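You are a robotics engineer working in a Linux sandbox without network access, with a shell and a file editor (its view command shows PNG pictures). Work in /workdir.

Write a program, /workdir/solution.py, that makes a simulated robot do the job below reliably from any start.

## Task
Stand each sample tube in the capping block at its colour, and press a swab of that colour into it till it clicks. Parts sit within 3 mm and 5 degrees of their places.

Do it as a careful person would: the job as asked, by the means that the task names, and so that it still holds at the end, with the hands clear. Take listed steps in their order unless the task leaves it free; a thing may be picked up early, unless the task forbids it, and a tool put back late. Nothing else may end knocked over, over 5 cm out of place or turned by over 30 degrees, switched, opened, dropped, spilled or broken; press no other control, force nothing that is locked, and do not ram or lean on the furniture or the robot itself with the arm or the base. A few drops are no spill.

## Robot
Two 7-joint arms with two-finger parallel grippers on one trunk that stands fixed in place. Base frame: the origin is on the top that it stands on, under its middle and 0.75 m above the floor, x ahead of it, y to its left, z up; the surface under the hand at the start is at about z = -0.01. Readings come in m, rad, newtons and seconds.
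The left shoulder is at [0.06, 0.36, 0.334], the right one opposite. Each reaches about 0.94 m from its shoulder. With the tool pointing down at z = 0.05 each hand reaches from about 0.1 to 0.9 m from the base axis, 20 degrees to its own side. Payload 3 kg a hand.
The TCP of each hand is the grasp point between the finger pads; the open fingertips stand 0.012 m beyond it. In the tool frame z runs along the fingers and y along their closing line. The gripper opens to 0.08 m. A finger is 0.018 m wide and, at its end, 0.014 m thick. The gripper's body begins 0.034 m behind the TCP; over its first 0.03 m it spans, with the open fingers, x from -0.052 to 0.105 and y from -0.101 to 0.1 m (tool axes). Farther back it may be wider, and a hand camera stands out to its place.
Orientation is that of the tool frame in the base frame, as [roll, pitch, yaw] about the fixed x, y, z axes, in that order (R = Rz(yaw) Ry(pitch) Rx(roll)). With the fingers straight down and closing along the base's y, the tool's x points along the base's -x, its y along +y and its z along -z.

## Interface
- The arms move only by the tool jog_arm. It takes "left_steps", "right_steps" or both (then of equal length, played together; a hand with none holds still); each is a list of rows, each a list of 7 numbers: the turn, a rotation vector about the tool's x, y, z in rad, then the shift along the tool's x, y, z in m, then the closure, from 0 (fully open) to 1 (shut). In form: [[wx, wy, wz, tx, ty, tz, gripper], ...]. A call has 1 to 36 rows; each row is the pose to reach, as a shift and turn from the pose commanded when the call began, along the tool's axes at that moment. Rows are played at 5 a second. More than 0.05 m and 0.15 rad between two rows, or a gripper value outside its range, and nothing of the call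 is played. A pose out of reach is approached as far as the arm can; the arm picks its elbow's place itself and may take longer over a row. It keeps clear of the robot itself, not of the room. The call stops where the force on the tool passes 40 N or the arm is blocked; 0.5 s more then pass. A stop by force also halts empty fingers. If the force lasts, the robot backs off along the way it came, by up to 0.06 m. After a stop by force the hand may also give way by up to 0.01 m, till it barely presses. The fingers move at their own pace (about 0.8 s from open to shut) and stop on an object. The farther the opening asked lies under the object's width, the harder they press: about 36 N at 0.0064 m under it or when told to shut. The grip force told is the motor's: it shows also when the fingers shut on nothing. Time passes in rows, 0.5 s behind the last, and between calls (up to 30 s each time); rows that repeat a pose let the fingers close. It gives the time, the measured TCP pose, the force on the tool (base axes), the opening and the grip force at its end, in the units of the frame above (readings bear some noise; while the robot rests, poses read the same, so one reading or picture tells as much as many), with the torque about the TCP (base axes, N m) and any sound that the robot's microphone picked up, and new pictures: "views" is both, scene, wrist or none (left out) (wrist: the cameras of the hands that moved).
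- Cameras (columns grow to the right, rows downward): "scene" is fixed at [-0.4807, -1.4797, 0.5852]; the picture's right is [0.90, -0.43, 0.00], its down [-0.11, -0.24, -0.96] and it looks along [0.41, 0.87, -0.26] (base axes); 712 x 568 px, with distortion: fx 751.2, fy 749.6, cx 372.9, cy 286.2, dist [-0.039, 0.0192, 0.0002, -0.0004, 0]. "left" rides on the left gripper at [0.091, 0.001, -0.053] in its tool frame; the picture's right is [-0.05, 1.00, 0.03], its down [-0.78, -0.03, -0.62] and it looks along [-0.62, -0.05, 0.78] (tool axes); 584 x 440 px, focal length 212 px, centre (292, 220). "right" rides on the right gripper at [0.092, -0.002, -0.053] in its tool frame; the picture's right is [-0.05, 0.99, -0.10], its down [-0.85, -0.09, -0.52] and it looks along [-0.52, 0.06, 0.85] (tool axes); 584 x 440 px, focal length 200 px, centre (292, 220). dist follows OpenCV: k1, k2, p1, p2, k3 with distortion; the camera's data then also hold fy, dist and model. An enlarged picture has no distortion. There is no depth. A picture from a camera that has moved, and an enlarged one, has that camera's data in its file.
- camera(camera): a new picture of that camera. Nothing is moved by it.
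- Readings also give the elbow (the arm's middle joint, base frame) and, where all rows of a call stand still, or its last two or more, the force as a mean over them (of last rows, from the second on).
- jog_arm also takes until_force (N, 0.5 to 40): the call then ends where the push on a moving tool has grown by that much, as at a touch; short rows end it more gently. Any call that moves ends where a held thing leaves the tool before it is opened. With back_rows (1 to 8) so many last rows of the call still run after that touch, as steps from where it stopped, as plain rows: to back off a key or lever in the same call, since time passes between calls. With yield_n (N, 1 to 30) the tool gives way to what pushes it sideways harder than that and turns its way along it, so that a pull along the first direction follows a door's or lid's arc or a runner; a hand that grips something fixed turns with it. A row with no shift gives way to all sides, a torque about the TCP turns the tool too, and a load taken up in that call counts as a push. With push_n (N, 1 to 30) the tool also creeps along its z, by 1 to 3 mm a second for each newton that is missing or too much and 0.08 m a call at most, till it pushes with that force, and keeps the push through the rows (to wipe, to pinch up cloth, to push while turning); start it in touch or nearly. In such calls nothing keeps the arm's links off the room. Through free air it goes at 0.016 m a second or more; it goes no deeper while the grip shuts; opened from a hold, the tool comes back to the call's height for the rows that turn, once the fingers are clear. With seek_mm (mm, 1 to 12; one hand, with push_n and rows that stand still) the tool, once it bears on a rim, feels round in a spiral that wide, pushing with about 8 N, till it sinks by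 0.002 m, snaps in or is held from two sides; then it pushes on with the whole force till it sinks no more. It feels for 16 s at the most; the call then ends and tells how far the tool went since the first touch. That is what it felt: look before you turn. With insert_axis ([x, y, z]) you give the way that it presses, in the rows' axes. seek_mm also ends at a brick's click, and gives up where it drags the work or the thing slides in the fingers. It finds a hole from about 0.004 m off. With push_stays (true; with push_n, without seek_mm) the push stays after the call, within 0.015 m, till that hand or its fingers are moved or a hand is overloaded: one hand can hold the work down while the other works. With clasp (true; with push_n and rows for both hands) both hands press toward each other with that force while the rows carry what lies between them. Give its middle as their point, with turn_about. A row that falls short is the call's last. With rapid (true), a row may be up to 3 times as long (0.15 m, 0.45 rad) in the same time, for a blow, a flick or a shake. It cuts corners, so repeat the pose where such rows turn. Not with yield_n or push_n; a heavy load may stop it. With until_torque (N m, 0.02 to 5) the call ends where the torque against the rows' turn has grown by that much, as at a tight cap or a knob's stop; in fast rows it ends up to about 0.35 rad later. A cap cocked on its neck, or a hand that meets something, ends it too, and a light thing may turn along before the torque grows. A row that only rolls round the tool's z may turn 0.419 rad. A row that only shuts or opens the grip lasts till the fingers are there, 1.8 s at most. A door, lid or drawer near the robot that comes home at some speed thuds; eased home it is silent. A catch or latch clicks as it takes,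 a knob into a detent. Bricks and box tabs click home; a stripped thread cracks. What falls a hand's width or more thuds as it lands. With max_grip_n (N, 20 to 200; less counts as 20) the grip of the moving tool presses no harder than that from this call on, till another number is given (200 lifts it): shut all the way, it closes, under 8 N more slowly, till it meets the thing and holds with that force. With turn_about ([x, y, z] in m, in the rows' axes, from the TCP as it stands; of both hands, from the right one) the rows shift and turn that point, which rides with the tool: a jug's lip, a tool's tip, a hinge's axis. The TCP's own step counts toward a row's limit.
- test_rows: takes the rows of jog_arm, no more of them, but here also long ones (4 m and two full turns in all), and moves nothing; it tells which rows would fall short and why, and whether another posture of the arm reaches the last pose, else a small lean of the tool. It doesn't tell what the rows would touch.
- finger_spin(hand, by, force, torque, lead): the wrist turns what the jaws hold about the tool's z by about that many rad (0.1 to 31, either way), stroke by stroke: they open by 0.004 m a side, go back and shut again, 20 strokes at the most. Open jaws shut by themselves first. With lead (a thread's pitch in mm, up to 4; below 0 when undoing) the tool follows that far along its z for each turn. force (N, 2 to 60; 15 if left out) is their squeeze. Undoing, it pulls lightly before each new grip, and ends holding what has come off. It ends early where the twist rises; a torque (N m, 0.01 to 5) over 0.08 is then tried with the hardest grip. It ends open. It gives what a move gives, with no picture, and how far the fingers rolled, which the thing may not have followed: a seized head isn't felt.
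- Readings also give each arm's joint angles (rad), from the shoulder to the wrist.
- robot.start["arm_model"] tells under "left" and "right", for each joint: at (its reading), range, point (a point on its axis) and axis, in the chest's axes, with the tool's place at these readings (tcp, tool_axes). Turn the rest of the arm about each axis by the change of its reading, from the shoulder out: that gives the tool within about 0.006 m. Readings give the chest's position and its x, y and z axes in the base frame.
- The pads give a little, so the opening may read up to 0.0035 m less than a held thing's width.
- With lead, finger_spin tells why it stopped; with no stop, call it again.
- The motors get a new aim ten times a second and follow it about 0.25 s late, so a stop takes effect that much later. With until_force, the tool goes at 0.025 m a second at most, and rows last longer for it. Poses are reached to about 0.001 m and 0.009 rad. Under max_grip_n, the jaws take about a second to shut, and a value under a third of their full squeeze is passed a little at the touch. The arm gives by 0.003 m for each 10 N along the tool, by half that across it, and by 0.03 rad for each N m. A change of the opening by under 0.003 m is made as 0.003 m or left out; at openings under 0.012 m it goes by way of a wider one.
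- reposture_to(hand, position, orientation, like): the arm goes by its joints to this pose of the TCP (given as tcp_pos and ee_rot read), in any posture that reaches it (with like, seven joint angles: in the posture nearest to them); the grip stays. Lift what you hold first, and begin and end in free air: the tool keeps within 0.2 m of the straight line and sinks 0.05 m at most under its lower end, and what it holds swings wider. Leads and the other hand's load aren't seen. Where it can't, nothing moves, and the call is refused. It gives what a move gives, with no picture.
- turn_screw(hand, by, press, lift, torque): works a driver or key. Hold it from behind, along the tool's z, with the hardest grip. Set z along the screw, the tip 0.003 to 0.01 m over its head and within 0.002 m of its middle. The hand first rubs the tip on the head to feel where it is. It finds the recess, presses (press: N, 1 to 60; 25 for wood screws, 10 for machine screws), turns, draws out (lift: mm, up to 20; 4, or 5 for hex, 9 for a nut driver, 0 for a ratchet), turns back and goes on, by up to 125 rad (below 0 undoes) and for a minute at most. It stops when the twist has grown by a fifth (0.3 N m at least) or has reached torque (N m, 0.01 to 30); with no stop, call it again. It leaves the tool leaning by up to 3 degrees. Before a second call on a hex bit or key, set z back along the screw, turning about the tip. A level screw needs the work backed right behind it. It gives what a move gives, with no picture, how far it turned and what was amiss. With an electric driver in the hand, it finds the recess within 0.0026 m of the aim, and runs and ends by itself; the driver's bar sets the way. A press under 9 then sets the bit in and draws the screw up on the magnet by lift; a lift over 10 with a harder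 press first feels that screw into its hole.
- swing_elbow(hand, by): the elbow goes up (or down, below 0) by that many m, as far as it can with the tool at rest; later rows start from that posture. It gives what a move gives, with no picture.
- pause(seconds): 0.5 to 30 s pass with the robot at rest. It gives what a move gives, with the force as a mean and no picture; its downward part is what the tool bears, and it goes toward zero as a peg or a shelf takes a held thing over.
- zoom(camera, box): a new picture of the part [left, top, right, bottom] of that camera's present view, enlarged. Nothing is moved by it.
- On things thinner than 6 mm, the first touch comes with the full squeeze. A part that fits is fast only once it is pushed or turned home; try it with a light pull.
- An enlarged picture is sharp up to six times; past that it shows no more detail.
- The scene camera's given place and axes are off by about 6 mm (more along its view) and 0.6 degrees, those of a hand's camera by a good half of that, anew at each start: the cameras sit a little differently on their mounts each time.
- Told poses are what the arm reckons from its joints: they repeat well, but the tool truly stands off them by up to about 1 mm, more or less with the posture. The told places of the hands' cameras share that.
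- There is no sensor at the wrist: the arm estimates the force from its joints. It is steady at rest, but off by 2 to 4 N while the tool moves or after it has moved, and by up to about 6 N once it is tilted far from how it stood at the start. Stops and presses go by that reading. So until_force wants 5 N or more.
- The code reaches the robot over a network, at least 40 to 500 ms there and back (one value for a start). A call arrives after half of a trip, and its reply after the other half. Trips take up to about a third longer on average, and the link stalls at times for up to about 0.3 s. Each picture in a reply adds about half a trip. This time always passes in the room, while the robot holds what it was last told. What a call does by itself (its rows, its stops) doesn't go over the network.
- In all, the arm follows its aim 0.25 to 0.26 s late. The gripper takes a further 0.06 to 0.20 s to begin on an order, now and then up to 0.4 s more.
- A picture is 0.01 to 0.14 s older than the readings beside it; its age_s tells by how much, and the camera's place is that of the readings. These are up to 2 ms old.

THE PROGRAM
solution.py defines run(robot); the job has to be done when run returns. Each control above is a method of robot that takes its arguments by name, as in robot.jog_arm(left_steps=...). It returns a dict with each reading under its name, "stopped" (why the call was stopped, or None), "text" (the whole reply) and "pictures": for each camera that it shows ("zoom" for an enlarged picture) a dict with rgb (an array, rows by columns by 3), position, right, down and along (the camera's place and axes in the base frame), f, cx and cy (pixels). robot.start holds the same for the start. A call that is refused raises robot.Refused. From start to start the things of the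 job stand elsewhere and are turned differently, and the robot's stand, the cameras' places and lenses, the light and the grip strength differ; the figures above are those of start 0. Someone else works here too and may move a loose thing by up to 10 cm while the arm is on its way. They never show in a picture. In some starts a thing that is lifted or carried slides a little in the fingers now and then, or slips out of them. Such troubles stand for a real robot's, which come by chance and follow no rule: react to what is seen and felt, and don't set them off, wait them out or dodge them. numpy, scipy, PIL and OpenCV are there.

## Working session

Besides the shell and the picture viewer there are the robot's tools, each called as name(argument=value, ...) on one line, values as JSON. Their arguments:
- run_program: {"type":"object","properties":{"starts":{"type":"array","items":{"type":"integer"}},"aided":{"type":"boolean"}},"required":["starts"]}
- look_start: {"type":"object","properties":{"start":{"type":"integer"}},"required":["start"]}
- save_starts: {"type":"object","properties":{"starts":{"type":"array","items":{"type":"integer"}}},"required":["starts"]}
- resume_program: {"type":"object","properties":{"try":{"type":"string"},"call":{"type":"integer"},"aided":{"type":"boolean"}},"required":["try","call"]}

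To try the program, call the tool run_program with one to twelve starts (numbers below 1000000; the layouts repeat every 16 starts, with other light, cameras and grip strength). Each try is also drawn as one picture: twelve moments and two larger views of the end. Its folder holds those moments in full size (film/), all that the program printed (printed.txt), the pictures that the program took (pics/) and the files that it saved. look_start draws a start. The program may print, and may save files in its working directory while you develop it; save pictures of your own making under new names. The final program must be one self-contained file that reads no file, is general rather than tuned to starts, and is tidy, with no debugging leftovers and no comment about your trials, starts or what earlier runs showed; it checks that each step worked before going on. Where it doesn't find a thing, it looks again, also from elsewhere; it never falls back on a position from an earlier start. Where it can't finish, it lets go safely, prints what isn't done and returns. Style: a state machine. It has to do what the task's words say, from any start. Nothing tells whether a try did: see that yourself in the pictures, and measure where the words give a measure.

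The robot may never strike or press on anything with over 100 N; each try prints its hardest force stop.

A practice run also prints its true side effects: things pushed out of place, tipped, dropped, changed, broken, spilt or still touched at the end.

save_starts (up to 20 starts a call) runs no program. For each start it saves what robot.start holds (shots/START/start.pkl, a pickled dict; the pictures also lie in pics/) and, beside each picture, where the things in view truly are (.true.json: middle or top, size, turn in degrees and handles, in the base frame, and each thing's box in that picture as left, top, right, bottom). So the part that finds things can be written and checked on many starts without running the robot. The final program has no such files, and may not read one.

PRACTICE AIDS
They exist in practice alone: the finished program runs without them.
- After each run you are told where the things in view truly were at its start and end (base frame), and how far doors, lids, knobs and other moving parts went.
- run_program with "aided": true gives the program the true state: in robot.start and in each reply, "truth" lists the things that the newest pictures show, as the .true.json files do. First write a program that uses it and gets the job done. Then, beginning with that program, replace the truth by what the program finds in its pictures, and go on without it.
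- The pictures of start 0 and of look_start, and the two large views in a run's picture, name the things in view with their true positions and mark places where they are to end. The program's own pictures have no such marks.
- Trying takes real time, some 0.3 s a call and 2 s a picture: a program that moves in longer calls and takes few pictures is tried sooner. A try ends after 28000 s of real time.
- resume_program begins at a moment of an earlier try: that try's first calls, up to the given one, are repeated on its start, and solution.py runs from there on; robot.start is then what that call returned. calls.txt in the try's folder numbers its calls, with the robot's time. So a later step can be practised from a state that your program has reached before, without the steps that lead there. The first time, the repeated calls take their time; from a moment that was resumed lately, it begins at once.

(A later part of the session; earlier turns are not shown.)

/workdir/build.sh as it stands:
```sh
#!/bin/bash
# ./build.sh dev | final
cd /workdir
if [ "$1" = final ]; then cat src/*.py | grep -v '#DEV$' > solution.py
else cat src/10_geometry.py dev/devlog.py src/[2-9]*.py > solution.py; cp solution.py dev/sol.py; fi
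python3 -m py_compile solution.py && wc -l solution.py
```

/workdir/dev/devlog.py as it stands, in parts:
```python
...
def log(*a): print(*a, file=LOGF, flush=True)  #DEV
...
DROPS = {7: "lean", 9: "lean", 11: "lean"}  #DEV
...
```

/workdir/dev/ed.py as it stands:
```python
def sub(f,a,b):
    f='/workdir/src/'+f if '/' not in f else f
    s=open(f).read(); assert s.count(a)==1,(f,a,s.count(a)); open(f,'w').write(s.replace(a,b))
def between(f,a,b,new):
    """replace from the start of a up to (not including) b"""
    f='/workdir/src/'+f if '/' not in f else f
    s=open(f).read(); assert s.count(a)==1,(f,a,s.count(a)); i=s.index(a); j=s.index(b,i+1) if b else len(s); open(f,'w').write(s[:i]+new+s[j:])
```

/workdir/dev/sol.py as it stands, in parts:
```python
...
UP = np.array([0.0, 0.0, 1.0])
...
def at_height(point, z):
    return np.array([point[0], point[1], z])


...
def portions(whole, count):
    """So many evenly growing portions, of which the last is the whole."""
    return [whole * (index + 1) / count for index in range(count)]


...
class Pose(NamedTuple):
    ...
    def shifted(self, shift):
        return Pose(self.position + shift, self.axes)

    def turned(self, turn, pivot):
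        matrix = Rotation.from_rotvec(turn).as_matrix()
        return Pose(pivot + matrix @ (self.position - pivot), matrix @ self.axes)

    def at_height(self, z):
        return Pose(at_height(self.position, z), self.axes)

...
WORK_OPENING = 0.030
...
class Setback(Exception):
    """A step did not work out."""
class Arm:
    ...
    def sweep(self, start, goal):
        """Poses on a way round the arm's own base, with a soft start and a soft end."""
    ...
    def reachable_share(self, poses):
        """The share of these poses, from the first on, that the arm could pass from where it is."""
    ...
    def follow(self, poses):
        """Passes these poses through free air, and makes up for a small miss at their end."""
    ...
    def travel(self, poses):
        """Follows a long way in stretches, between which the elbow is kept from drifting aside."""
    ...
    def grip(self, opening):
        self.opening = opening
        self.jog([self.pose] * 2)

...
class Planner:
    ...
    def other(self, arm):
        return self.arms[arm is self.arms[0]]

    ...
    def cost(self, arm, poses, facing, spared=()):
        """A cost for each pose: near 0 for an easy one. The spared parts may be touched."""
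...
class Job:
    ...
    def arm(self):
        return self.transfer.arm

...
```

run_program(starts=[123,117,119,115], aided=true)

```text
start 123: the program ran to its end; ended at 1069 s after 741 calls; force stops 0; side effects: none; picture: runs/030_start123/film.png
truly, at the start (base frame, m): red sample tube middle [0.155, -0.021, 0.055], turned 91.0 degrees; blue sample tube middle [0.116, 0.058, 0.055], turned 115.0 degrees; green sample tube middle [0.201, 0.002, 0.055], turned -14.0 degrees; red sample tube middle [0.135, 0.018, 0.055], turned -138.0 degrees; blue sample tube middle [0.162, 0.081, 0.055], turned 161.0 degrees; green sample tube middle [0.182, 0.041, 0.055], turned -91.0 degrees; red capped swab middle [0.408, -0.516, 0.071], turned -87.0 degrees; blue capped swab middle [0.457, -0.469, 0.071], turned -139.0 degrees; green capped swab middle [0.403, -0.428, 0.071], turned 136.0 degrees; red capped swab middle [0.46, -0.513, 0.071], turned 51.0 degrees; blue capped swab middle [0.405, -0.472, 0.071], turned -87.0 degrees; green capped swab middle [0.455, -0.426, 0.071], turned -10.0 degrees; white swab holder middle [0.431, -0.471, 0.05], turned -87.0 degrees; leaflet middle [0.581, -0.084, 0.132], turned -85.0 degrees; taped carton of sample tubes middle [0.631, 0.303, 0.079], turned -89.0 degrees
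truly, at the end (base frame, m): red sample tube middle [0.277, -0.225, 0.055], turned 140.0 degrees; blue sample tube middle [0.272, -0.146, 0.055], turned 115.0 degrees; green sample tube middle [0.285, -0.305, 0.055], turned -15.0 degrees; red sample tube middle [0.269, -0.105, 0.055], turned -128.0 degrees; blue sample tube middle [0.281, -0.265, 0.055], turned 163.0 degrees; green sample tube middle [0.275, -0.185, 0.055], turned -101.0 degrees; red capped swab middle [0.277, -0.225, 0.076], turned -62.0 degrees; blue capped swab middle [0.272, -0.146, 0.076], turned -28.0 degrees; green capped swab middle [0.275, -0.185, 0.076], turned 156.0 degrees; red capped swab middle [0.269, -0.105, 0.076], turned 121.0 degrees; blue capped swab middle [0.281, -0.265, 0.076], turned -32.0 degrees; green capped swab middle [0.285, -0.305, 0.076], turned -7.0 degrees
CARRY: test lean
CARRY: stopped in row 7 (right hand): the held thing left the tool; the commanded pose is now the measured one
CARRY: test lean
CARRY: test lean
Done: all tubes stand at their colours, and all swabs have clicked.

start 117: the program ran to its end; ended at 780 s after 535 calls; force stops 0; side effects: none; picture: runs/030_start117/film.png
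truly, at the start (base frame, m): red sample tube middle [0.54, 0.294, 0.051], turned 81.0 degrees; blue sample tube middle [0.532, 0.346, 0.051], turned 161.0 degrees; green sample tube middle [0.496, 0.288, 0.051], turned -44.0 degrees; red sample tube middle [0.488, 0.339, 0.051], turned -173.0 degrees; blue sample tube middle [0.453, 0.281, 0.051], turned 123.0 degrees; green sample tube middle [0.445, 0.332, 0.051], turned 95.0 degrees; red capped swab middle [0.204, 0.011, 0.067], turned -146.0 degrees; blue capped swab middle [0.269, -0.008, 0.067], turned 152.0 degrees; green capped swab middle [0.233, -0.033, 0.067], turned 48.0 degrees; red capped swab middle [0.277, 0.06, 0.067], turned 0.0 degrees; blue capped swab middle [0.241, 0.035, 0.067], turned 80.0 degrees; green capped swab middle [0.306, 0.016, 0.067], turned 35.0 degrees; leaflet middle [0.57, -0.003, 0.128], turned -140.0 degrees; white tube holder middle [0.492, 0.313, 0.009], turned -171.0 degrees; white swab holder middle [0.255, 0.014, 0.046], turned -146.0 degrees
truly, at the end (base frame, m): red sample tube middle [0.369, 0.293, 0.051], turned 85.0 degrees; blue sample tube middle [0.342, 0.264, 0.051], turned 140.0 degrees; green sample tube middle [0.314, 0.234, 0.051], turned -34.0 degrees; red sample tube middle [0.287, 0.206, 0.051], turned -13.0 degrees; blue sample tube middle [0.26, 0.177, 0.051], turned 133.0 degrees; green sample tube middle [0.232, 0.148, 0.051], turned 105.0 degrees; red capped swab middle [0.287, 0.206, 0.071], turned -114.0 degrees; blue capped swab middle [0.342, 0.264, 0.071], turned 160.0 degrees; green capped swab middle [0.314, 0.234, 0.071], turned 49.0 degrees; red capped swab middle [0.369, 0.293, 0.071], turned 0.0 degrees; blue capped swab middle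 [0.26, 0.177, 0.071], turned 97.0 degrees; green capped swab middle [0.232, 0.148, 0.071], turned 45.0 degrees
CARRY: test lean
CARRY: test lean
CARRY: test lean
Done: all tubes stand at their colours, and all swabs have clicked.

start 119: the program ran to its end; ended at 973 s after 602 calls; force stops 0; side effects: none; picture: runs/030_start119/film.png
truly, at the start (base frame, m): red sample tube middle [0.309, 0.31, 0.05], turned 134.0 degrees; blue sample tube middle [0.257, 0.307, 0.05], turned 128.0 degrees; green sample tube middle [0.312, 0.266, 0.05], turned -82.0 degrees; red sample tube middle [0.262, 0.219, 0.05], turned 117.0 degrees; blue sample tube middle [0.314, 0.222, 0.05], turned 140.0 degrees; green sample tube middle [0.26, 0.263, 0.05], turned 110.0 degrees; red capped swab middle [0.251, -0.244, 0.066], turned -134.0 degrees; blue capped swab middle [0.236, -0.33, 0.066], turned -27.0 degrees; green capped swab middle [0.287, -0.34, 0.066], turned -128.0 degrees; red capped swab middle [0.243, -0.287, 0.066], turned 17.0 degrees; blue capped swab middle [0.295, -0.296, 0.066], turned 124.0 degrees; green capped swab middle [0.302, -0.253, 0.066], turned -176.0 degrees; taped carton of sample tubes middle [0.634, 0.443, 0.074], turned -97.0 degrees; leaflet middle [0.553, 0.022, 0.127], turned -97.0 degrees; white swab holder middle [0.269, -0.292, 0.045], turned -100.0 degrees
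truly, at the end (base frame, m): red sample tube middle [0.207, -0.027, 0.05], turned 134.0 degrees; blue sample tube middle [0.203, -0.067, 0.05], turned 137.0 degrees; green sample tube middle [0.21, 0.012, 0.05], turned -82.0 degrees; red sample tube middle [0.216, 0.093, 0.05], turned 117.0 degrees; blue sample tube middle [0.213, 0.052, 0.05], turned 142.0 degrees; green sample tube middle [0.201, -0.106, 0.05], turned 101.0 degrees; red capped swab middle [0.216, 0.093, 0.07], turned -124.0 degrees; blue capped swab middle [0.213, 0.052, 0.07], turned -19.0 degrees; green capped swab middle [0.201, -0.106, 0.07], turned -126.0 degrees; red capped swab middle [0.207, -0.027, 0.07], turned 1.0 degrees; blue capped swab middle [0.203, -0.067, 0.07], turned 112.0 degrees; green capped swab middle [0.21, 0.012, 0.07], turned -176.0 degrees
CARRY: test lean
CARRY: test lean
CARRY: test lean
Done: all tubes stand at their colours, and all swabs have clicked.

start 115: the program ran to its end; ended at 858 s after 567 calls; force stops 0; side effects: none; picture: runs/030_start115/film.png
truly, at the start (base frame, m): red sample tube middle [0.319, -0.288, 0.055], turned 48.0 degrees; blue sample tube middle [0.267, -0.285, 0.055], turned 24.0 degrees; green sample tube middle [0.27, -0.241, 0.055], turned 118.0 degrees; red sample tube middle [0.322, -0.244, 0.055], turned 7.0 degrees; blue sample tube middle [0.272, -0.197, 0.055], turned -136.0 degrees; green sample tube middle [0.324, -0.2, 0.055], turned 105.0 degrees; red capped swab middle [0.279, 0.259, 0.071], turned 14.0 degrees; blue capped swab middle [0.232, 0.185, 0.071], turned 166.0 degrees; green capped swab middle [0.235, 0.287, 0.071], turned 112.0 degrees; red capped swab middle [0.255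, 0.222, 0.071], turned -48.0 degrees; blue capped swab middle [0.212, 0.25, 0.071], turned -167.0 degrees; green capped swab middle [0.188, 0.213, 0.071], turned 57.0 degrees; leaflet middle [0.568, -0.102, 0.132], turned -88.0 degrees; white tube holder middle [0.296, -0.242, 0.013], turned 87.0 degrees; taped carton of sample tubes middle [0.508, 0.448, 0.079], turned -73.0 degrees; white swab holder middle [0.233, 0.236, 0.05], turned 57.0 degrees
truly, at the end (base frame, m): red sample tube middle [0.159, 0.085, 0.055], turned 48.0 degrees; blue sample tube middle [0.16, 0.044, 0.055], turned 24.0 degrees; green sample tube middle [0.161, 0.005, 0.055], turned 116.0 degrees; red sample tube middle [0.162, -0.036, 0.055], turned 7.0 degrees; blue sample tube middle [0.163, -0.076, 0.055], turned -145.0 degrees; green sample tube middle [0.164, -0.116, 0.055], turned 95.0 degrees; red capped swab middle [0.159, 0.085, 0.076], turned 34.0 degrees; blue capped swab middle [0.163, -0.076, 0.076], turned 133.0 degrees; green capped swab middle [0.164, -0.116, 0.076], turned 144.0 degrees; red capped swab middle [0.162, -0.036, 0.076], turned -45.0 degrees; blue capped swab middle [0.16, 0.044, 0.076], turned 171.0 degrees; green capped swab middle [0.161, 0.005, 0.076], turned 58.0 degrees
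CARRY: test lean
CARRY: test lean
CARRY: test lean
Done: all tubes stand at their colours, and all swabs have clicked.
```

```bash
cd /workdir && cat > dev/holders.py <<'E'
"""changes of the other things' true poses through aided runs"""
import sys,glob,pickle,numpy as np
for a in sys.argv[1:]:
  for d in sorted(glob.glob(f'/workdir/runs/{a}*')):
    try: L=pickle.load(open(d+'/log.pkl','rb'))
    except Exception: continue
    last={}; first={}; out=[]
    for e in L['pics']:
        for t in e['truth'] or []:
            n=t['name']
            if 'capped' in n or n.endswith('sample tube'): continue
            v=np.r_[np.array(t['centre'])*1e3,t['yaw'],t.get('tilt',0)]; first.setdefault(n,v); o=last.setdefault(n,v)
            if abs(v-o)[:3].max()>2.5 or abs((v-o)[3]+180)%360-180>2.5 or abs(v-o)[4]>2: out.append(f"   #{e['n']} {e['state']} {n} {(v-first[n]).round()}"); last[n]=v
    print(d.split('/')[-1],len(first)); print('\n'.join(out)) if out else 0
E
python3 dev/holders.py 030 015 016 017 018 019 021; for s in 123 117 119 115; do echo == $s; grep "^approach\|SETBACK" runs/030_start$s/log.txt | tail -14 | cut -c1-150; done
```

```text
030_start115 4
030_start117 4
030_start119 4
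030_start123 4
015_start0 3
015_start1 4
015_start2 3
015_start4 4
015_start5 4
015_start7 4
015_start8 4
015_start9 4
016_start10 4
016_start12 4
016_start13 4
016_start14 4
016_start15 4
016_start19 4
016_start22 4
016_start27 3
017_start0 4
   #477 SURVEY white swab holder [-1.  3.  0.  1.  0.]
017_start12 4
017_start2 4
017_start3 4
017_start5 4
017_start7 4
018_start33 4
018_start34 4
018_start35 4
018_start36 4
018_start37 4
   #856 THREAD_SWAB white swab holder [-111.  -38.    0.  101.    0.]
   #923 THREAD_SWAB white swab holder [-59. -22.   0. 163.   0.]
018_start38 4
019_start33 4
019_start37 4
019_start39 4
019_start40 4
019_start41 4
019_start42 4
021_start100 4
021_start109 4
021_start111 4
== 123
approach red swab [-0.0008 -0.0001 -0.0002] ERR [-0.3 -0.3  0.1] tilt 0.0/0
approach blue swab [-0.0007 -0.0001 -0.0004] ERR [ 0.3 -0.1  0.2] tilt 0.0/0
SETBACK CARRY test lean
approach blue swab [-0.0009  0.0001 -0.0002] ERR [ 0.2 -0.2  0.5] tilt 0.1/0
approach green swab [-0.0011 -0.      0.0001] ERR [-0.5  0.6  0.8] tilt 0.0/0
SETBACK CARRY stopped in row 7 (right hand): the held thing left the tool; the commanded pose is now the measured one
approach green swab [-0.0013 -0.0011 -0.0009] ERR [-0.6 -1.1  1.8] tilt 0.1/0
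approach red swab [-0.0011  0.0001  0.0002] ERR [-0.4  0.2  0.4] tilt 0.0/0
SETBACK CARRY test lean
approach red swab [-0.001  -0.0002  0.0006] ERR [-0.1  0.   0.5] tilt 0.1/0
approach blue swab [-0.001   0.      0.0004] ERR [-0.1 -0.1  0.4] tilt 0.1/0
approach green swab [-0.0003 -0.0012  0.0005] ERR [ 0.9 -0.9  0.5] tilt 0.0/0
SETBACK CARRY test lean
approach green swab [-0.0002 -0.0003  0.0003] ERR [0.4 0.1 0.7] tilt 0.1/0
== 117
approach red tube [ 0.0019 -0.0002  0.0004] ERR [ 0.6 -0.5  0. ] tilt 1.1/0
approach green tube [ 0.0014 -0.0004  0.0002] ERR [-0.  -0.7  0.4] tilt 0.8/0
approach red swab [ 0.0009 -0.      0.0002] ERR [ 0.2 -0.5  1.2] tilt 0.0/0
approach blue swab [0.0002 0.0006 0.0009] ERR [-0.4  0.3  1.4] tilt 0.0/0
SETBACK CARRY test lean
approach blue swab [0.0011 0.0005 0.0004] ERR [ 1.2 -0.2  1.2] tilt 0.0/0
approach green swab [-0.0001  0.0012  0.0003] ERR [-0.6  1.1  1.1] tilt 0.0/0
approach red swab [0.0002 0.0007 0.0008] ERR [-0.3  0.1  1.1] tilt 0.0/0
SETBACK CARRY test lean
approach red swab [-0.0002 -0.0012  0.0005] ERR [-1.  -1.   0.9] tilt 0.0/0
approach green swab [ 0.0007 -0.0014  0.0001] ERR [ 0.3 -0.3  1.4] tilt 0.0/0
approach blue swab [-0.0002 -0.0008  0.0007] ERR [-0.3 -0.5  1. ] tilt 0.0/0
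SETBACK CARRY test lean
approach blue swab [0.0004 0.0004 0.    ] ERR [0.5 0.3 0.2] tilt 0.0/0
== 119
approach blue tube [-0.0008 -0.0004 -0.0001] ERR [-0.5 -0.4  1.2] tilt 0.3/0
approach green tube [-0.0004 -0.0005 -0.0001] ERR [-0.6 -0.9  1.8] tilt 0.3/0
approach red swab [-0.0001 -0.0005 -0.0003] ERR [0.1 0.2 0.2] tilt 0.1/0
approach blue swab [-0.0001 -0.0009 -0.0001] ERR [-0.6 -0.5  0.3] tilt 0.0/0
SETBACK CARRY test lean
approach blue swab [ 0.0005 -0.0008  0.0003] ERR [-0.5 -0.6  0.5] tilt 0.0/0
approach green swab [ 0.0004 -0.0007  0.0002] ERR [ 0.4 -0.2  0.2] tilt 0.0/0
approach red swab [ 0.0003 -0.0002  0.0003] ERR [0.3 0.3 0.5] tilt 0.0/0
SETBACK CARRY test lean
approach red swab [ 0.0001 -0.0006 -0.0001] ERR [0.3 0.4 0.2] tilt 0.1/0
approach green swab [ 0.0001 -0.001   0.0003] ERR [-0.3  0.   0.1] tilt 0.0/0
approach blue swab [ 0.0004 -0.0006  0.0002] ERR [-0.1  0.5  0.4] tilt 0.0/0
SETBACK CARRY test lean
approach blue swab [ 0.0003 -0.0001  0.0004] ERR [-0.2  0.1  0.1] tilt 0.1/0
== 115
approach blue tube [-0.0004 -0.0003  0.0002] ERR [ 0.4 -0.2  0.3] tilt 0.4/0
approach green tube [-0.0002 -0.0001  0.0001] ERR [0.4 0.2 0.2] tilt 0.4/0
approach red swab [-0.0003 -0.0004 -0.0003] ERR [ 0.5 -0.3  0.7] tilt 0.0/0
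approach blue swab [-0.0007 -0.0002 -0.0003] ERR [ 0.2 -0.2  0.4] tilt 0.0/0
SETBACK CARRY test lean
approach blue swab [-0.0008  0.0004 -0.0007] ERR [ 0.2 -0.   0.5] tilt 0.0/0
approach green swab [-0.0009 -0.     -0.0003] ERR [ 0.1 -0.1  0.4] tilt 0.0/0
approach red swab [-0.0009 -0.0001 -0.0002] ERR [ 0.9 -0.1  0.4] tilt 0.1/0
SETBACK CARRY test lean
approach red swab [-0.0002  0.0002 -0.0003] ERR [0.7 0.  0.6] tilt 0.0/0
approach blue swab [-0.0006  0.0006 -0.0001] ERR [0.6 0.1 0.6] tilt 0.0/0
approach green swab [-0.0007  0.0001 -0.0003] ERR [ 0.6 -0.1  0.5] tilt 0.0/0
SETBACK CARRY test lean
approach green swab [-0.      0.0003 -0.0003] ERR [ 0.7 -0.4  0.6] tilt 0.0/0
```

```bash
cd /workdir && python3 - <<'E'
import sys; sys.path.insert(0,'dev')
from ed import *
between('/workdir/dev/devlog.py','''        job.arm.follow([p.turned(t, hole)''','''    if len(job.seated) in DROPS:''','''        a = job.arm; up = g.uniform(-0.01, 0.008)  #DEV
        for k in range(40):  #DEV
            q = p.turned(g.uniform(-1.5, 1.5) * UP, hole).shifted(up * UP); w = [q.turned(t, hole) for t in portions(-g.uniform(0.65, 0.8) * q.axes[:, 1], 14)]; back = w[-1].shifted(-0.04 * w[-1].axes[:, 2] + 0.01 * UP)  #DEV
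            if job.planner.cost(a, w + [back], job.planner.other(a).facing, [job.transfer.part]).max() < 15 and a.reachable_share(a.sweep(p, q) + w + [back]) == 1: break  #DEV
        else: return  #DEV
        a.travel(a.sweep(p, q)); a.follow(w); a.grip(WORK_OPENING); a.travel(a.sweep(a.pose, back)); a.travel(a.sweep(a.pose, q.at_height(0.2))); raise Setback("test lean")  #DEV
''')
E
./build.sh dev
```

```text
1986 solution.py
```

run_program(starts=[123,117,119,115], aided=true)

```text
start 123: the program ran to its end; ended at 1148 s after 740 calls; force stops 0; side effects: none; picture: runs/031_start123/film.png
truly, at the start (base frame, m): red sample tube middle [0.155, -0.021, 0.055], turned 91.0 degrees; blue sample tube middle [0.116, 0.058, 0.055], turned 115.0 degrees; green sample tube middle [0.201, 0.002, 0.055], turned -14.0 degrees; red sample tube middle [0.135, 0.018, 0.055], turned -138.0 degrees; blue sample tube middle [0.162, 0.081, 0.055], turned 161.0 degrees; green sample tube middle [0.182, 0.041, 0.055], turned -91.0 degrees; red capped swab middle [0.408, -0.516, 0.071], turned -87.0 degrees; blue capped swab middle [0.457, -0.469, 0.071], turned -139.0 degrees; green capped swab middle [0.403, -0.428, 0.071], turned 136.0 degrees; red capped swab middle [0.46, -0.513, 0.071], turned 51.0 degrees; blue capped swab middle [0.405, -0.472, 0.071], turned -87.0 degrees; green capped swab middle [0.455, -0.426, 0.071], turned -10.0 degrees; white swab holder middle [0.431, -0.471, 0.05], turned -87.0 degrees; leaflet middle [0.581, -0.084, 0.132], turned -85.0 degrees; taped carton of sample tubes middle [0.631, 0.303, 0.079], turned -89.0 degrees
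truly, at the end (base frame, m): red sample tube middle [0.278, -0.224, 0.055], turned 137.0 degrees; blue sample tube middle [0.271, -0.145, 0.055], turned 115.0 degrees; green sample tube middle [0.284, -0.305, 0.055], turned -15.0 degrees; red sample tube middle [0.268, -0.105, 0.055], turned -127.0 degrees; blue sample tube middle [0.281, -0.265, 0.055], turned 161.0 degrees; green sample tube middle [0.276, -0.184, 0.055], turned -100.0 degrees; red capped swab middle [0.278, -0.224, 0.076], turned -126.0 degrees; blue capped swab middle [0.281, -0.265, 0.076], turned -138.0 degrees; green capped swab middle [0.276, -0.184, 0.076], turned -173.0 degrees; red capped swab middle [0.268, -0.105, 0.076], turned 121.0 degrees; blue capped swab middle [0.271, -0.145, 0.076], turned -74.0 degrees; green capped swab middle [0.284, -0.305, 0.076], turned -41.0 degrees
CARRY: test lean
CARRY: test lean
CARRY: test lean
APPROACH: the green swab is not where it was
APPROACH: the green swab is not where it was
Done: all tubes stand at their colours, and all swabs have clicked.

start 117: the program ran to its end; ended at 873 s after 572 calls; force stops 0; side effects: none; picture: runs/031_start117/film.png
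truly, at the start (base frame, m): red sample tube middle [0.54, 0.294, 0.051], turned 81.0 degrees; blue sample tube middle [0.532, 0.346, 0.051], turned 161.0 degrees; green sample tube middle [0.496, 0.288, 0.051], turned -44.0 degrees; red sample tube middle [0.488, 0.339, 0.051], turned -173.0 degrees; blue sample tube middle [0.453, 0.281, 0.051], turned 123.0 degrees; green sample tube middle [0.445, 0.332, 0.051], turned 95.0 degrees; red capped swab middle [0.204, 0.011, 0.067], turned -146.0 degrees; blue capped swab middle [0.269, -0.008, 0.067], turned 152.0 degrees; green capped swab middle [0.233, -0.033, 0.067], turned 48.0 degrees; red capped swab middle [0.277, 0.06, 0.067], turned 0.0 degrees; blue capped swab middle [0.241, 0.035, 0.067], turned 80.0 degrees; green capped swab middle [0.306, 0.016, 0.067], turned 35.0 degrees; leaflet middle [0.57, -0.003, 0.128], turned -140.0 degrees; white tube holder middle [0.492, 0.313, 0.009], turned -171.0 degrees; white swab holder middle [0.255, 0.014, 0.046], turned -146.0 degrees
truly, at the end (base frame, m): red sample tube middle [0.369, 0.293, 0.051], turned 82.0 degrees; blue sample tube middle [0.342, 0.264, 0.051], turned 141.0 degrees; green sample tube middle [0.315, 0.235, 0.051], turned -33.0 degrees; red sample tube middle [0.286, 0.206, 0.051], turned -143.0 degrees; blue sample tube middle [0.259, 0.177, 0.051], turned 134.0 degrees; green sample tube middle [0.233, 0.148, 0.051], turned 105.0 degrees; red capped swab middle [0.286, 0.206, 0.071], turned -114.0 degrees; blue capped swab middle [0.342, 0.264, 0.071], turned -170.0 degrees; green capped swab middle [0.315, 0.235, 0.071], turned 49.0 degrees; red capped swab middle [0.369, 0.293, 0.071], turned -1.0 degrees; blue capped swab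 middle [0.259, 0.177, 0.071], turned 0.0 degrees; green capped swab middle [0.233, 0.148, 0.071], turned 84.0 degrees
CARRY: test lean
CARRY: test lean
THREAD_SWAB: the blue swab has turned in the fingers
APPROACH: the green swab is not where it was
CARRY: test lean
Done: all tubes stand at their colours, and all swabs have clicked.

start 119: the program ran to its end; ended at 916 s after 548 calls; force stops 0; side effects: none; picture: runs/031_start119/film.png
truly, at the start (base frame, m): red sample tube middle [0.309, 0.31, 0.05], turned 134.0 degrees; blue sample tube middle [0.257, 0.307, 0.05], turned 128.0 degrees; green sample tube middle [0.312, 0.266, 0.05], turned -82.0 degrees; red sample tube middle [0.262, 0.219, 0.05], turned 117.0 degrees; blue sample tube middle [0.314, 0.222, 0.05], turned 140.0 degrees; green sample tube middle [0.26, 0.263, 0.05], turned 110.0 degrees; red capped swab middle [0.251, -0.244, 0.066], turned -134.0 degrees; blue capped swab middle [0.236, -0.33, 0.066], turned -27.0 degrees; green capped swab middle [0.287, -0.34, 0.066], turned -128.0 degrees; red capped swab middle [0.243, -0.287, 0.066], turned 17.0 degrees; blue capped swab middle [0.295, -0.296, 0.066], turned 124.0 degrees; green capped swab middle [0.302, -0.253, 0.066], turned -176.0 degrees; taped carton of sample tubes middle [0.634, 0.443, 0.074], turned -97.0 degrees; leaflet middle [0.553, 0.022, 0.127], turned -97.0 degrees; white swab holder middle [0.269, -0.292, 0.045], turned -100.0 degrees
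truly, at the end (base frame, m): red sample tube middle [0.207, -0.027, 0.05], turned 134.0 degrees; blue sample tube middle [0.203, -0.067, 0.05], turned 137.0 degrees; green sample tube middle [0.209, 0.012, 0.05], turned -82.0 degrees; red sample tube middle [0.215, 0.092, 0.05], turned 117.0 degrees; blue sample tube middle [0.212, 0.053, 0.05], turned 141.0 degrees; green sample tube middle [0.202, -0.106, 0.05], turned 101.0 degrees; red capped swab middle [0.215, 0.092, 0.07], turned -124.0 degrees; blue capped swab middle [0.203, -0.067, 0.07], turned -29.0 degrees; green capped swab middle [0.202, -0.106, 0.07], turned -126.0 degrees; red capped swab middle [0.207, -0.027, 0.07], turned 69.0 degrees; blue capped swab middle [0.212, 0.053, 0.07], turned 85.0 degrees; green capped swab middle [0.209, 0.012, 0.07], turned -176.0 degrees
CARRY: test lean
CARRY: test lean
CARRY: the left hand fell short
THREAD_SWAB: the green swab has turned in the fingers
Done: all tubes stand at their colours, and all swabs have clicked.

start 115: the program ran to its end; ended at 982 s after 618 calls; force stops 0; side effects: none; picture: runs/031_start115/film.png
truly, at the start (base frame, m): red sample tube middle [0.319, -0.288, 0.055], turned 48.0 degrees; blue sample tube middle [0.267, -0.285, 0.055], turned 24.0 degrees; green sample tube middle [0.27, -0.241, 0.055], turned 118.0 degrees; red sample tube middle [0.322, -0.244, 0.055], turned 7.0 degrees; blue sample tube middle [0.272, -0.197, 0.055], turned -136.0 degrees; green sample tube middle [0.324, -0.2, 0.055], turned 105.0 degrees; red capped swab middle [0.279, 0.259, 0.071], turned 14.0 degrees; blue capped swab middle [0.232, 0.185, 0.071], turned 166.0 degrees; green capped swab middle [0.235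, 0.287, 0.071], turned 112.0 degrees; red capped swab middle [0.255, 0.222, 0.071], turned -48.0 degrees; blue capped swab middle [0.212, 0.25, 0.071], turned -167.0 degrees; green capped swab middle [0.188, 0.213, 0.071], turned 57.0 degrees; leaflet middle [0.568, -0.102, 0.132], turned -88.0 degrees; white tube holder middle [0.296, -0.242, 0.013], turned 87.0 degrees; taped carton of sample tubes middle [0.508, 0.448, 0.079], turned -73.0 degrees; white swab holder middle [0.233, 0.236, 0.05], turned 57.0 degrees
truly, at the end (base frame, m): red sample tube middle [0.159, 0.084, 0.055], turned 47.0 degrees; blue sample tube middle [0.159, 0.045, 0.055], turned 24.0 degrees; green sample tube middle [0.161, 0.005, 0.055], turned 116.0 degrees; red sample tube middle [0.162, -0.036, 0.055], turned 7.0 degrees; blue sample tube middle [0.164, -0.075, 0.055], turned -145.0 degrees; green sample tube middle [0.165, -0.116, 0.055], turned 96.0 degrees; red capped swab middle [0.159, 0.084, 0.076], turned 34.0 degrees; blue capped swab middle [0.164, -0.075, 0.076], turned 170.0 degrees; green capped swab middle [0.165, -0.116, 0.076], turned 106.0 degrees; red capped swab middle [0.162, -0.036, 0.076], turned -60.0 degrees; blue capped swab middle [0.159, 0.045, 0.076], turned 29.0 degrees; green capped swab middle [0.161, 0.005, 0.076], turned 58.0 degrees
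CARRY: test lean
APPROACH: the blue swab is not where it was
CARRY: test lean
CARRY: the right hand fell short
THREAD_SWAB: the green swab has turned in the fingers
Done: all tubes stand at their colours, and all swabs have clicked.
```

```bash
cd /workdir && python3 dev/holders.py 031; for s in 123 117 119 115; do echo == $s; awk '/SETBACK/{f=1} f' runs/031_start$s/log.txt | grep "^approach\|SETBACK\|^loose.*swab\|^held" | grep -v "tilt [0-2]\.[0-9]/[0-2]$" | cut -c1-170; done
```

```text
031_start115 4
   #590 THREAD_SWAB white swab holder [ -9. -10.   0.   1.   0.]
031_start117 4
   #349 SURVEY white swab holder [-32. -21.   0.  12.   0.]
   #417 THREAD_SWAB white swab holder [-62. -72.   0.  47.   0.]
031_start119 4
   #517 THREAD_SWAB white swab holder [ 5. 23.  0. -2.  0.]
031_start123 4
   #416 SURVEY white swab holder [ 1. -3.  0.  1.  0.]
   #514 SURVEY white swab holder [ 2. -5.  0.  4.  0.]
== 123
SETBACK CARRY test lean
loose blue swab [ 0.4111 -0.4406  0.1287] [0.1368 0.7723 0.6203] ERR [-1.5 -0.1  3.6] tilt 51.7/50
approach blue swab [ 0.0004 -0.0014  0.    ] ERR [ 0.1 -0.8  2.6] tilt 50.3/50
SETBACK CARRY test lean
loose red swab [ 0.3716 -0.5036  0.1229] [-0.8053  0.2496  0.5377] ERR [-0.1  0.7 -0.7] tilt 57.5/58
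approach red swab [-0.0005 -0.0002  0.0005] ERR [0.  0.9 0.7] tilt 58.5/58
SETBACK CARRY test lean
loose green swab [ 0.4325 -0.4639  0.1218] [-0.4572 -0.7481  0.4809] ERR [-0.4  0.3 -0.6] tilt 61.3/61
SETBACK APPROACH the green swab is not where it was
loose green swab [ 0.4324 -0.4635  0.1218] [-0.4642 -0.75    0.4712] ERR [-0.1  0.7 -0.1] tilt 61.9/61
SETBACK APPROACH the green swab is not where it was
loose green swab [ 0.4315 -0.4636  0.1247] [-0.4637 -0.7469  0.4765] ERR [-1.   0.4  2.5] tilt 61.5/61
approach green swab [ 0.0008  0.0002 -0.0004] ERR [-0.4  0.5  1.6] tilt 61.0/61
== 117
SETBACK CARRY test lean
loose blue swab [ 0.2477 -0.0024  0.1201] [ 0.1771 -0.8104  0.5585] ERR [-0.1 -0.9  0.4] tilt 56.1/57
approach blue swab [-0.0007 -0.0001  0.0003] ERR [1.8 0.4 2.1] tilt 57.8/57
SETBACK CARRY test lean
loose blue swab [ 0.2003 -0.0442  0.1185] [-0.0688 -0.9175  0.3918] ERR [0.1 0.3 1. ] tilt 66.9/65
approach blue swab [0.0029 0.0002 0.0008] ERR [ 0.5 -0.3  1.9] tilt 67.1/67
held [-6.6492  0.3773 -2.5253] [ 0.2161 -0.0001 -0.9764] change [3.0531 0.3773 3.1011] 33.56 ERR [ 0.3 -0.2 -2.4] tilt 33.4/34
SETBACK THREAD_SWAB the blue swab has turned in the fingers
SETBACK APPROACH the green swab is not where it was
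SETBACK CARRY test lean
loose green swab [0.2581 0.0107 0.1157] [0.6814 0.595  0.4262] ERR [-0.4 -1.1  0.3] tilt 64.8/64
approach green swab [0.0007 0.0007 0.0005] ERR [-0.6 -0.9  3.1] tilt 67.3/64
held [-9.9028  0.1919 -6.115 ] [-0.349   0.     -0.9371] change [ 0.0499  0.1919 -0.1983] 0.9 ERR [-1.4 -1.6  0.6] tilt 0.8/3
held [-9.7927  0.0764 -5.7543] [-0.349   0.     -0.9371] change [ 0.1101 -0.1155  0.3607] 0.0 ERR [-1.7 -2.1  0.5] tilt 0.2/3
== 119
SETBACK CARRY test lean
loose blue swab [ 0.307  -0.2667  0.1217] [0.2872 0.7016 0.6522] ERR [ 0.2  0.7 -0.1] tilt 49.3/50
approach blue swab [ 0.0001 -0.0019  0.0005] ERR [ 0.3 -2.   1.3] tilt 50.5/50
SETBACK CARRY test lean
loose red swab [ 0.2285 -0.2533  0.12  ] [-0.294   0.7652  0.5727] ERR [-0.4  0.6  0.5] tilt 55.1/56
approach red swab [-0.0004  0.0012  0.0003] ERR [-0.8  2.2  0.2] tilt 54.3/56
SETBACK CARRY the left hand fell short
held [ -5.1451  -0.0198 -13.0448] [-0.3617 -0.     -0.9323] change [-5.0425 -0.0198 -1.1806] 21.39 ERR [-0.4 -0.   1.5] tilt 21.1/19
SETBACK THREAD_SWAB the green swab has turned in the fingers
== 115
SETBACK CARRY test lean
loose blue swab [0.2012 0.2193 0.1275] [-0.2542 -0.7159  0.6503] ERR [1.1 0.7 0.7] tilt 49.4/49
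SETBACK APPROACH the blue swab is not where it was
loose blue swab [0.2012 0.2194 0.1279] [-0.2537 -0.7201  0.6458] ERR [1.1 1.  1.4] tilt 49.8/49
approach blue swab [ 0.0004 -0.0001  0.0006] ERR [1.9 1.6 2.8] tilt 50.9/49
SETBACK CARRY test lean
loose red swab [0.2455 0.1955 0.1286] [-0.2713 -0.6855  0.6757] ERR [1.4 1.2 1.4] tilt 47.5/45
approach red swab [-0.0007  0.0001  0.0003] ERR [ 0.7 -1.5 -1. ] tilt 43.6/45
SETBACK CARRY the right hand fell short
held [-0.2718  1.0257 -9.5065] [ 0.029  -0.0005 -0.9996] change [-2.2506  1.0257 -0.575 ] 14.4 ERR [-0.4  0.2  0.3] tilt 14.2/13
SETBACK THREAD_SWAB the green swab has turned in the fingers
```

```bash
cd /workdir && f(){ awk -v a="# $2 " -v b="# $3 " 'index($0,a){f=1} f{print} index($0,b){exit}' runs/031_start$1/log.txt | sed 's/ q \[[^]]*\]//' | cut -c1-190; }; f 117 335 349; echo; f 117 404 417; echo; f 119 505 517; echo; f 115 579 590;  grep -B3 "SETBACK APPROACH" runs/031_start{123,115}/log.txt | cut -c1-150
```

```text
  # 335 jog_arm right 547.2 [0.311, -0.1506, 0.6398] F [0.1, 2.2, -1.0] w 0.0299 0.1 {} []
  # 336 jog_arm right 549.4 [0.2979, -0.1776, 0.7492] F [-0.8, 1.0, -0.3] w 0.0299 0.1 {} []
  # 337 reposture_to right 550.8 [0.2982, -0.1772, 0.7496] F [-0.2, 1.3, 1.3] w 0.0299 0.0 {'hand': 'right', 'position': [0.2980419590505319, -0.1772881390735812, 0.75], 'orientation': [3.14
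  # 339 jog_arm left 555.0 [0.551, 0.3979, 0.3606] F [-1.7, 0.6, 3.4] w 0.0299 0.0 {} []
  # 340 zoom {'camera': 'left', 'box': [0, 0, 584, 440]}
  # 341 zoom {'camera': 'left', 'box': [109, 4, 300, 148]}
  # 342 zoom {'camera': 'left', 'box': [0, 0, 117, 88]}
  # 343 zoom {'camera': 'left', 'box': [26, 176, 169, 283]}
  # 344 zoom {'camera': 'left', 'box': [0, 90, 117, 178]}
  # 345 zoom {'camera': 'left', 'box': [0, 276, 117, 364]}
  # 346 zoom {'camera': 'left', 'box': [0, 226, 117, 314]}
  # 348 jog_arm left 559.1 [0.4148, 0.1669, 0.3607] F [-0.6, 2.1, 1.9] w 0.0299 0.1 {} []
  # 349 zoom {'camera': 'left', 'box': [0, 0, 584, 440]}


  # 505 jog_arm left 853.5 [0.2863, -0.3408, 0.1096] F [-0.2, -1.1, -1.7] w 0.0296 0.1 {'until_force': 7.0} []
  # 506 jog_arm left 854.8 [0.2863, -0.3408, 0.1095] F [-0.2, -1.1, -1.6] w 0.0177 26.4 {} []
STATE CARRY 138.0
  # 507 jog_arm left 856.8 [0.2859, -0.3405, 0.1376] F [1.3, -0.8, -2.4] w 0.0177 27.6 {} []
  # 509 jog_arm left 858.6 [0.2856, -0.3406, 0.1358] F [0.9, -0.8, -2.4] w 0.0177 26.8 {} []
  # 510 swing_elbow left 859.7 [0.2858, -0.3407, 0.1359] F [0.8, -1.0, -2.3] w 0.0177 27.0 {'hand': 'left', 'by': 0.1} [('left hand out of reach, approached as far as the arm can', 'row 1')]
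  drift 0.048
  # 511 jog_arm left 863.2 [0.2867, -0.3147, 0.1317] F [-0.6, -3.3, 7.6] w 0.0177 27.4 {} []
  # 512 jog_arm left 864.0 [0.2863, -0.3149, 0.1313] F [0.9, -4.0, 19.0] w 0.0177 26.8 {} []
SETBACK CARRY the left hand fell short
STATE RECOVER 138.0
STATE CARRY 138.7
  # 514 jog_arm left 870.9 [0.2863, -0.3429, 0.1515] F [0.8, -0.5, -2.6] w 0.0177 27.2 {} []
  # 515 jog_arm left 872.1 [0.2862, -0.3462, 0.166] F [0.5, -0.6, -2.2] w 0.0177 26.9 {} []
  # 516 jog_arm left 875.5 [0.2, -0.1067, 0.2648] F [0.5, -1.0, -2.3] w 0.0177 26.6 {} []
STATE THREAD_SWAB 138.8
  # 517 zoom {'camera': 'left', 'box': [116, 190, 448, 440]}

  # 579 jog_arm right 921.0 [0.2342, 0.2866, 0.1175] F [1.5, -0.8, -2.0] w 0.0179 42.0 {} []
STATE CARRY 170.9
  # 580 jog_arm right 923.0 [0.2344, 0.2862, 0.1459] F [2.0, 1.1, -3.2] w 0.0179 42.4 {} []
  # 582 jog_arm right 924.3 [0.235, 0.2868, 0.1524] F [-0.4, -0.1, -2.8] w 0.0179 41.7 {} []
  # 583 jog_arm right 927.7 [0.2207, 0.2566, 0.1454] F [2.1, -0.8, 9.8] w 0.0175 42.0 {} []
  # 584 jog_arm right 928.6 [0.2206, 0.2568, 0.1453] F [5.3, -0.7, 21.3] w 0.0175 42.9 {} []
SETBACK CARRY the right hand fell short
STATE RECOVER 170.9
STATE CARRY 171.5
  # 586 jog_arm right 935.3 [0.2355, 0.2887, 0.1701] F [-0.2, 0.8, -4.4] w 0.0175 42.1 {} []
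  # 587 jog_arm right 936.1 [0.2363, 0.2921, 0.1834] F [0.1, 0.1, -3.6] w 0.0175 41.8 {} []
  # 588 jog_arm right 940.3 [0.1646, -0.1169, 0.2626] F [0.7, 0.1, -2.9] w 0.0175 42.2 {} []
  # 589 swing_elbow right 941.2 [0.1647, -0.1166, 0.2626] F [0.8, 0.0, -3.0] w 0.0175 42.3 {'hand': 'right', 'by': 0.1} [('right hand out of reach, approached as far as the arm can', 'row 1'
  drift 0.055
STATE THREAD_SWAB 171.5
  # 590 zoom {'camera': 'right', 'box': [174, 206, 413, 387]}
runs/031_start123/log.txt-  # 578 jog_arm right 908.6 [0.4387, -0.4538, 0.1606] q [0.41, -0.178, -0.778, 2.763, 0.803, 0.553, -2.089] F [3.4, 0.0, 0.4
runs/031_start123/log.txt-  # 579 zoom {'camera': 'right', 'box': [235, 202, 354, 291]}
runs/031_start123/log.txt-  upright 0.26
runs/031_start123/log.txt:SETBACK APPROACH the green swab is not where it was
--
runs/031_start123/log.txt-  # 663 jog_arm right 1031.0 [0.4378, -0.4545, 0.1609] q [0.401, -0.182, -0.773, 2.766, 0.813, 0.55, -2.103] F [1.5, -1.2, -
runs/031_start123/log.txt-  # 664 zoom {'camera': 'right', 'box': [236, 203, 353, 291]}
runs/031_start123/log.txt-  upright 0.26
runs/031_start123/log.txt:SETBACK APPROACH the green swab is not where it was
--
runs/031_start115/log.txt-  # 332 jog_arm right 546.7 [0.206, 0.2272, 0.1644] q [1.014, 0.351, 0.201, 2.244, -1.023, 0.063, 0.967] F [-2.3, -1.5, -3.2
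runs/031_start115/log.txt-  # 333 zoom {'camera': 'right', 'box': [231, 190, 355, 284]}
runs/031_start115/log.txt-  upright 0.39
runs/031_start115/log.txt:SETBACK APPROACH the blue swab is not where it was
```

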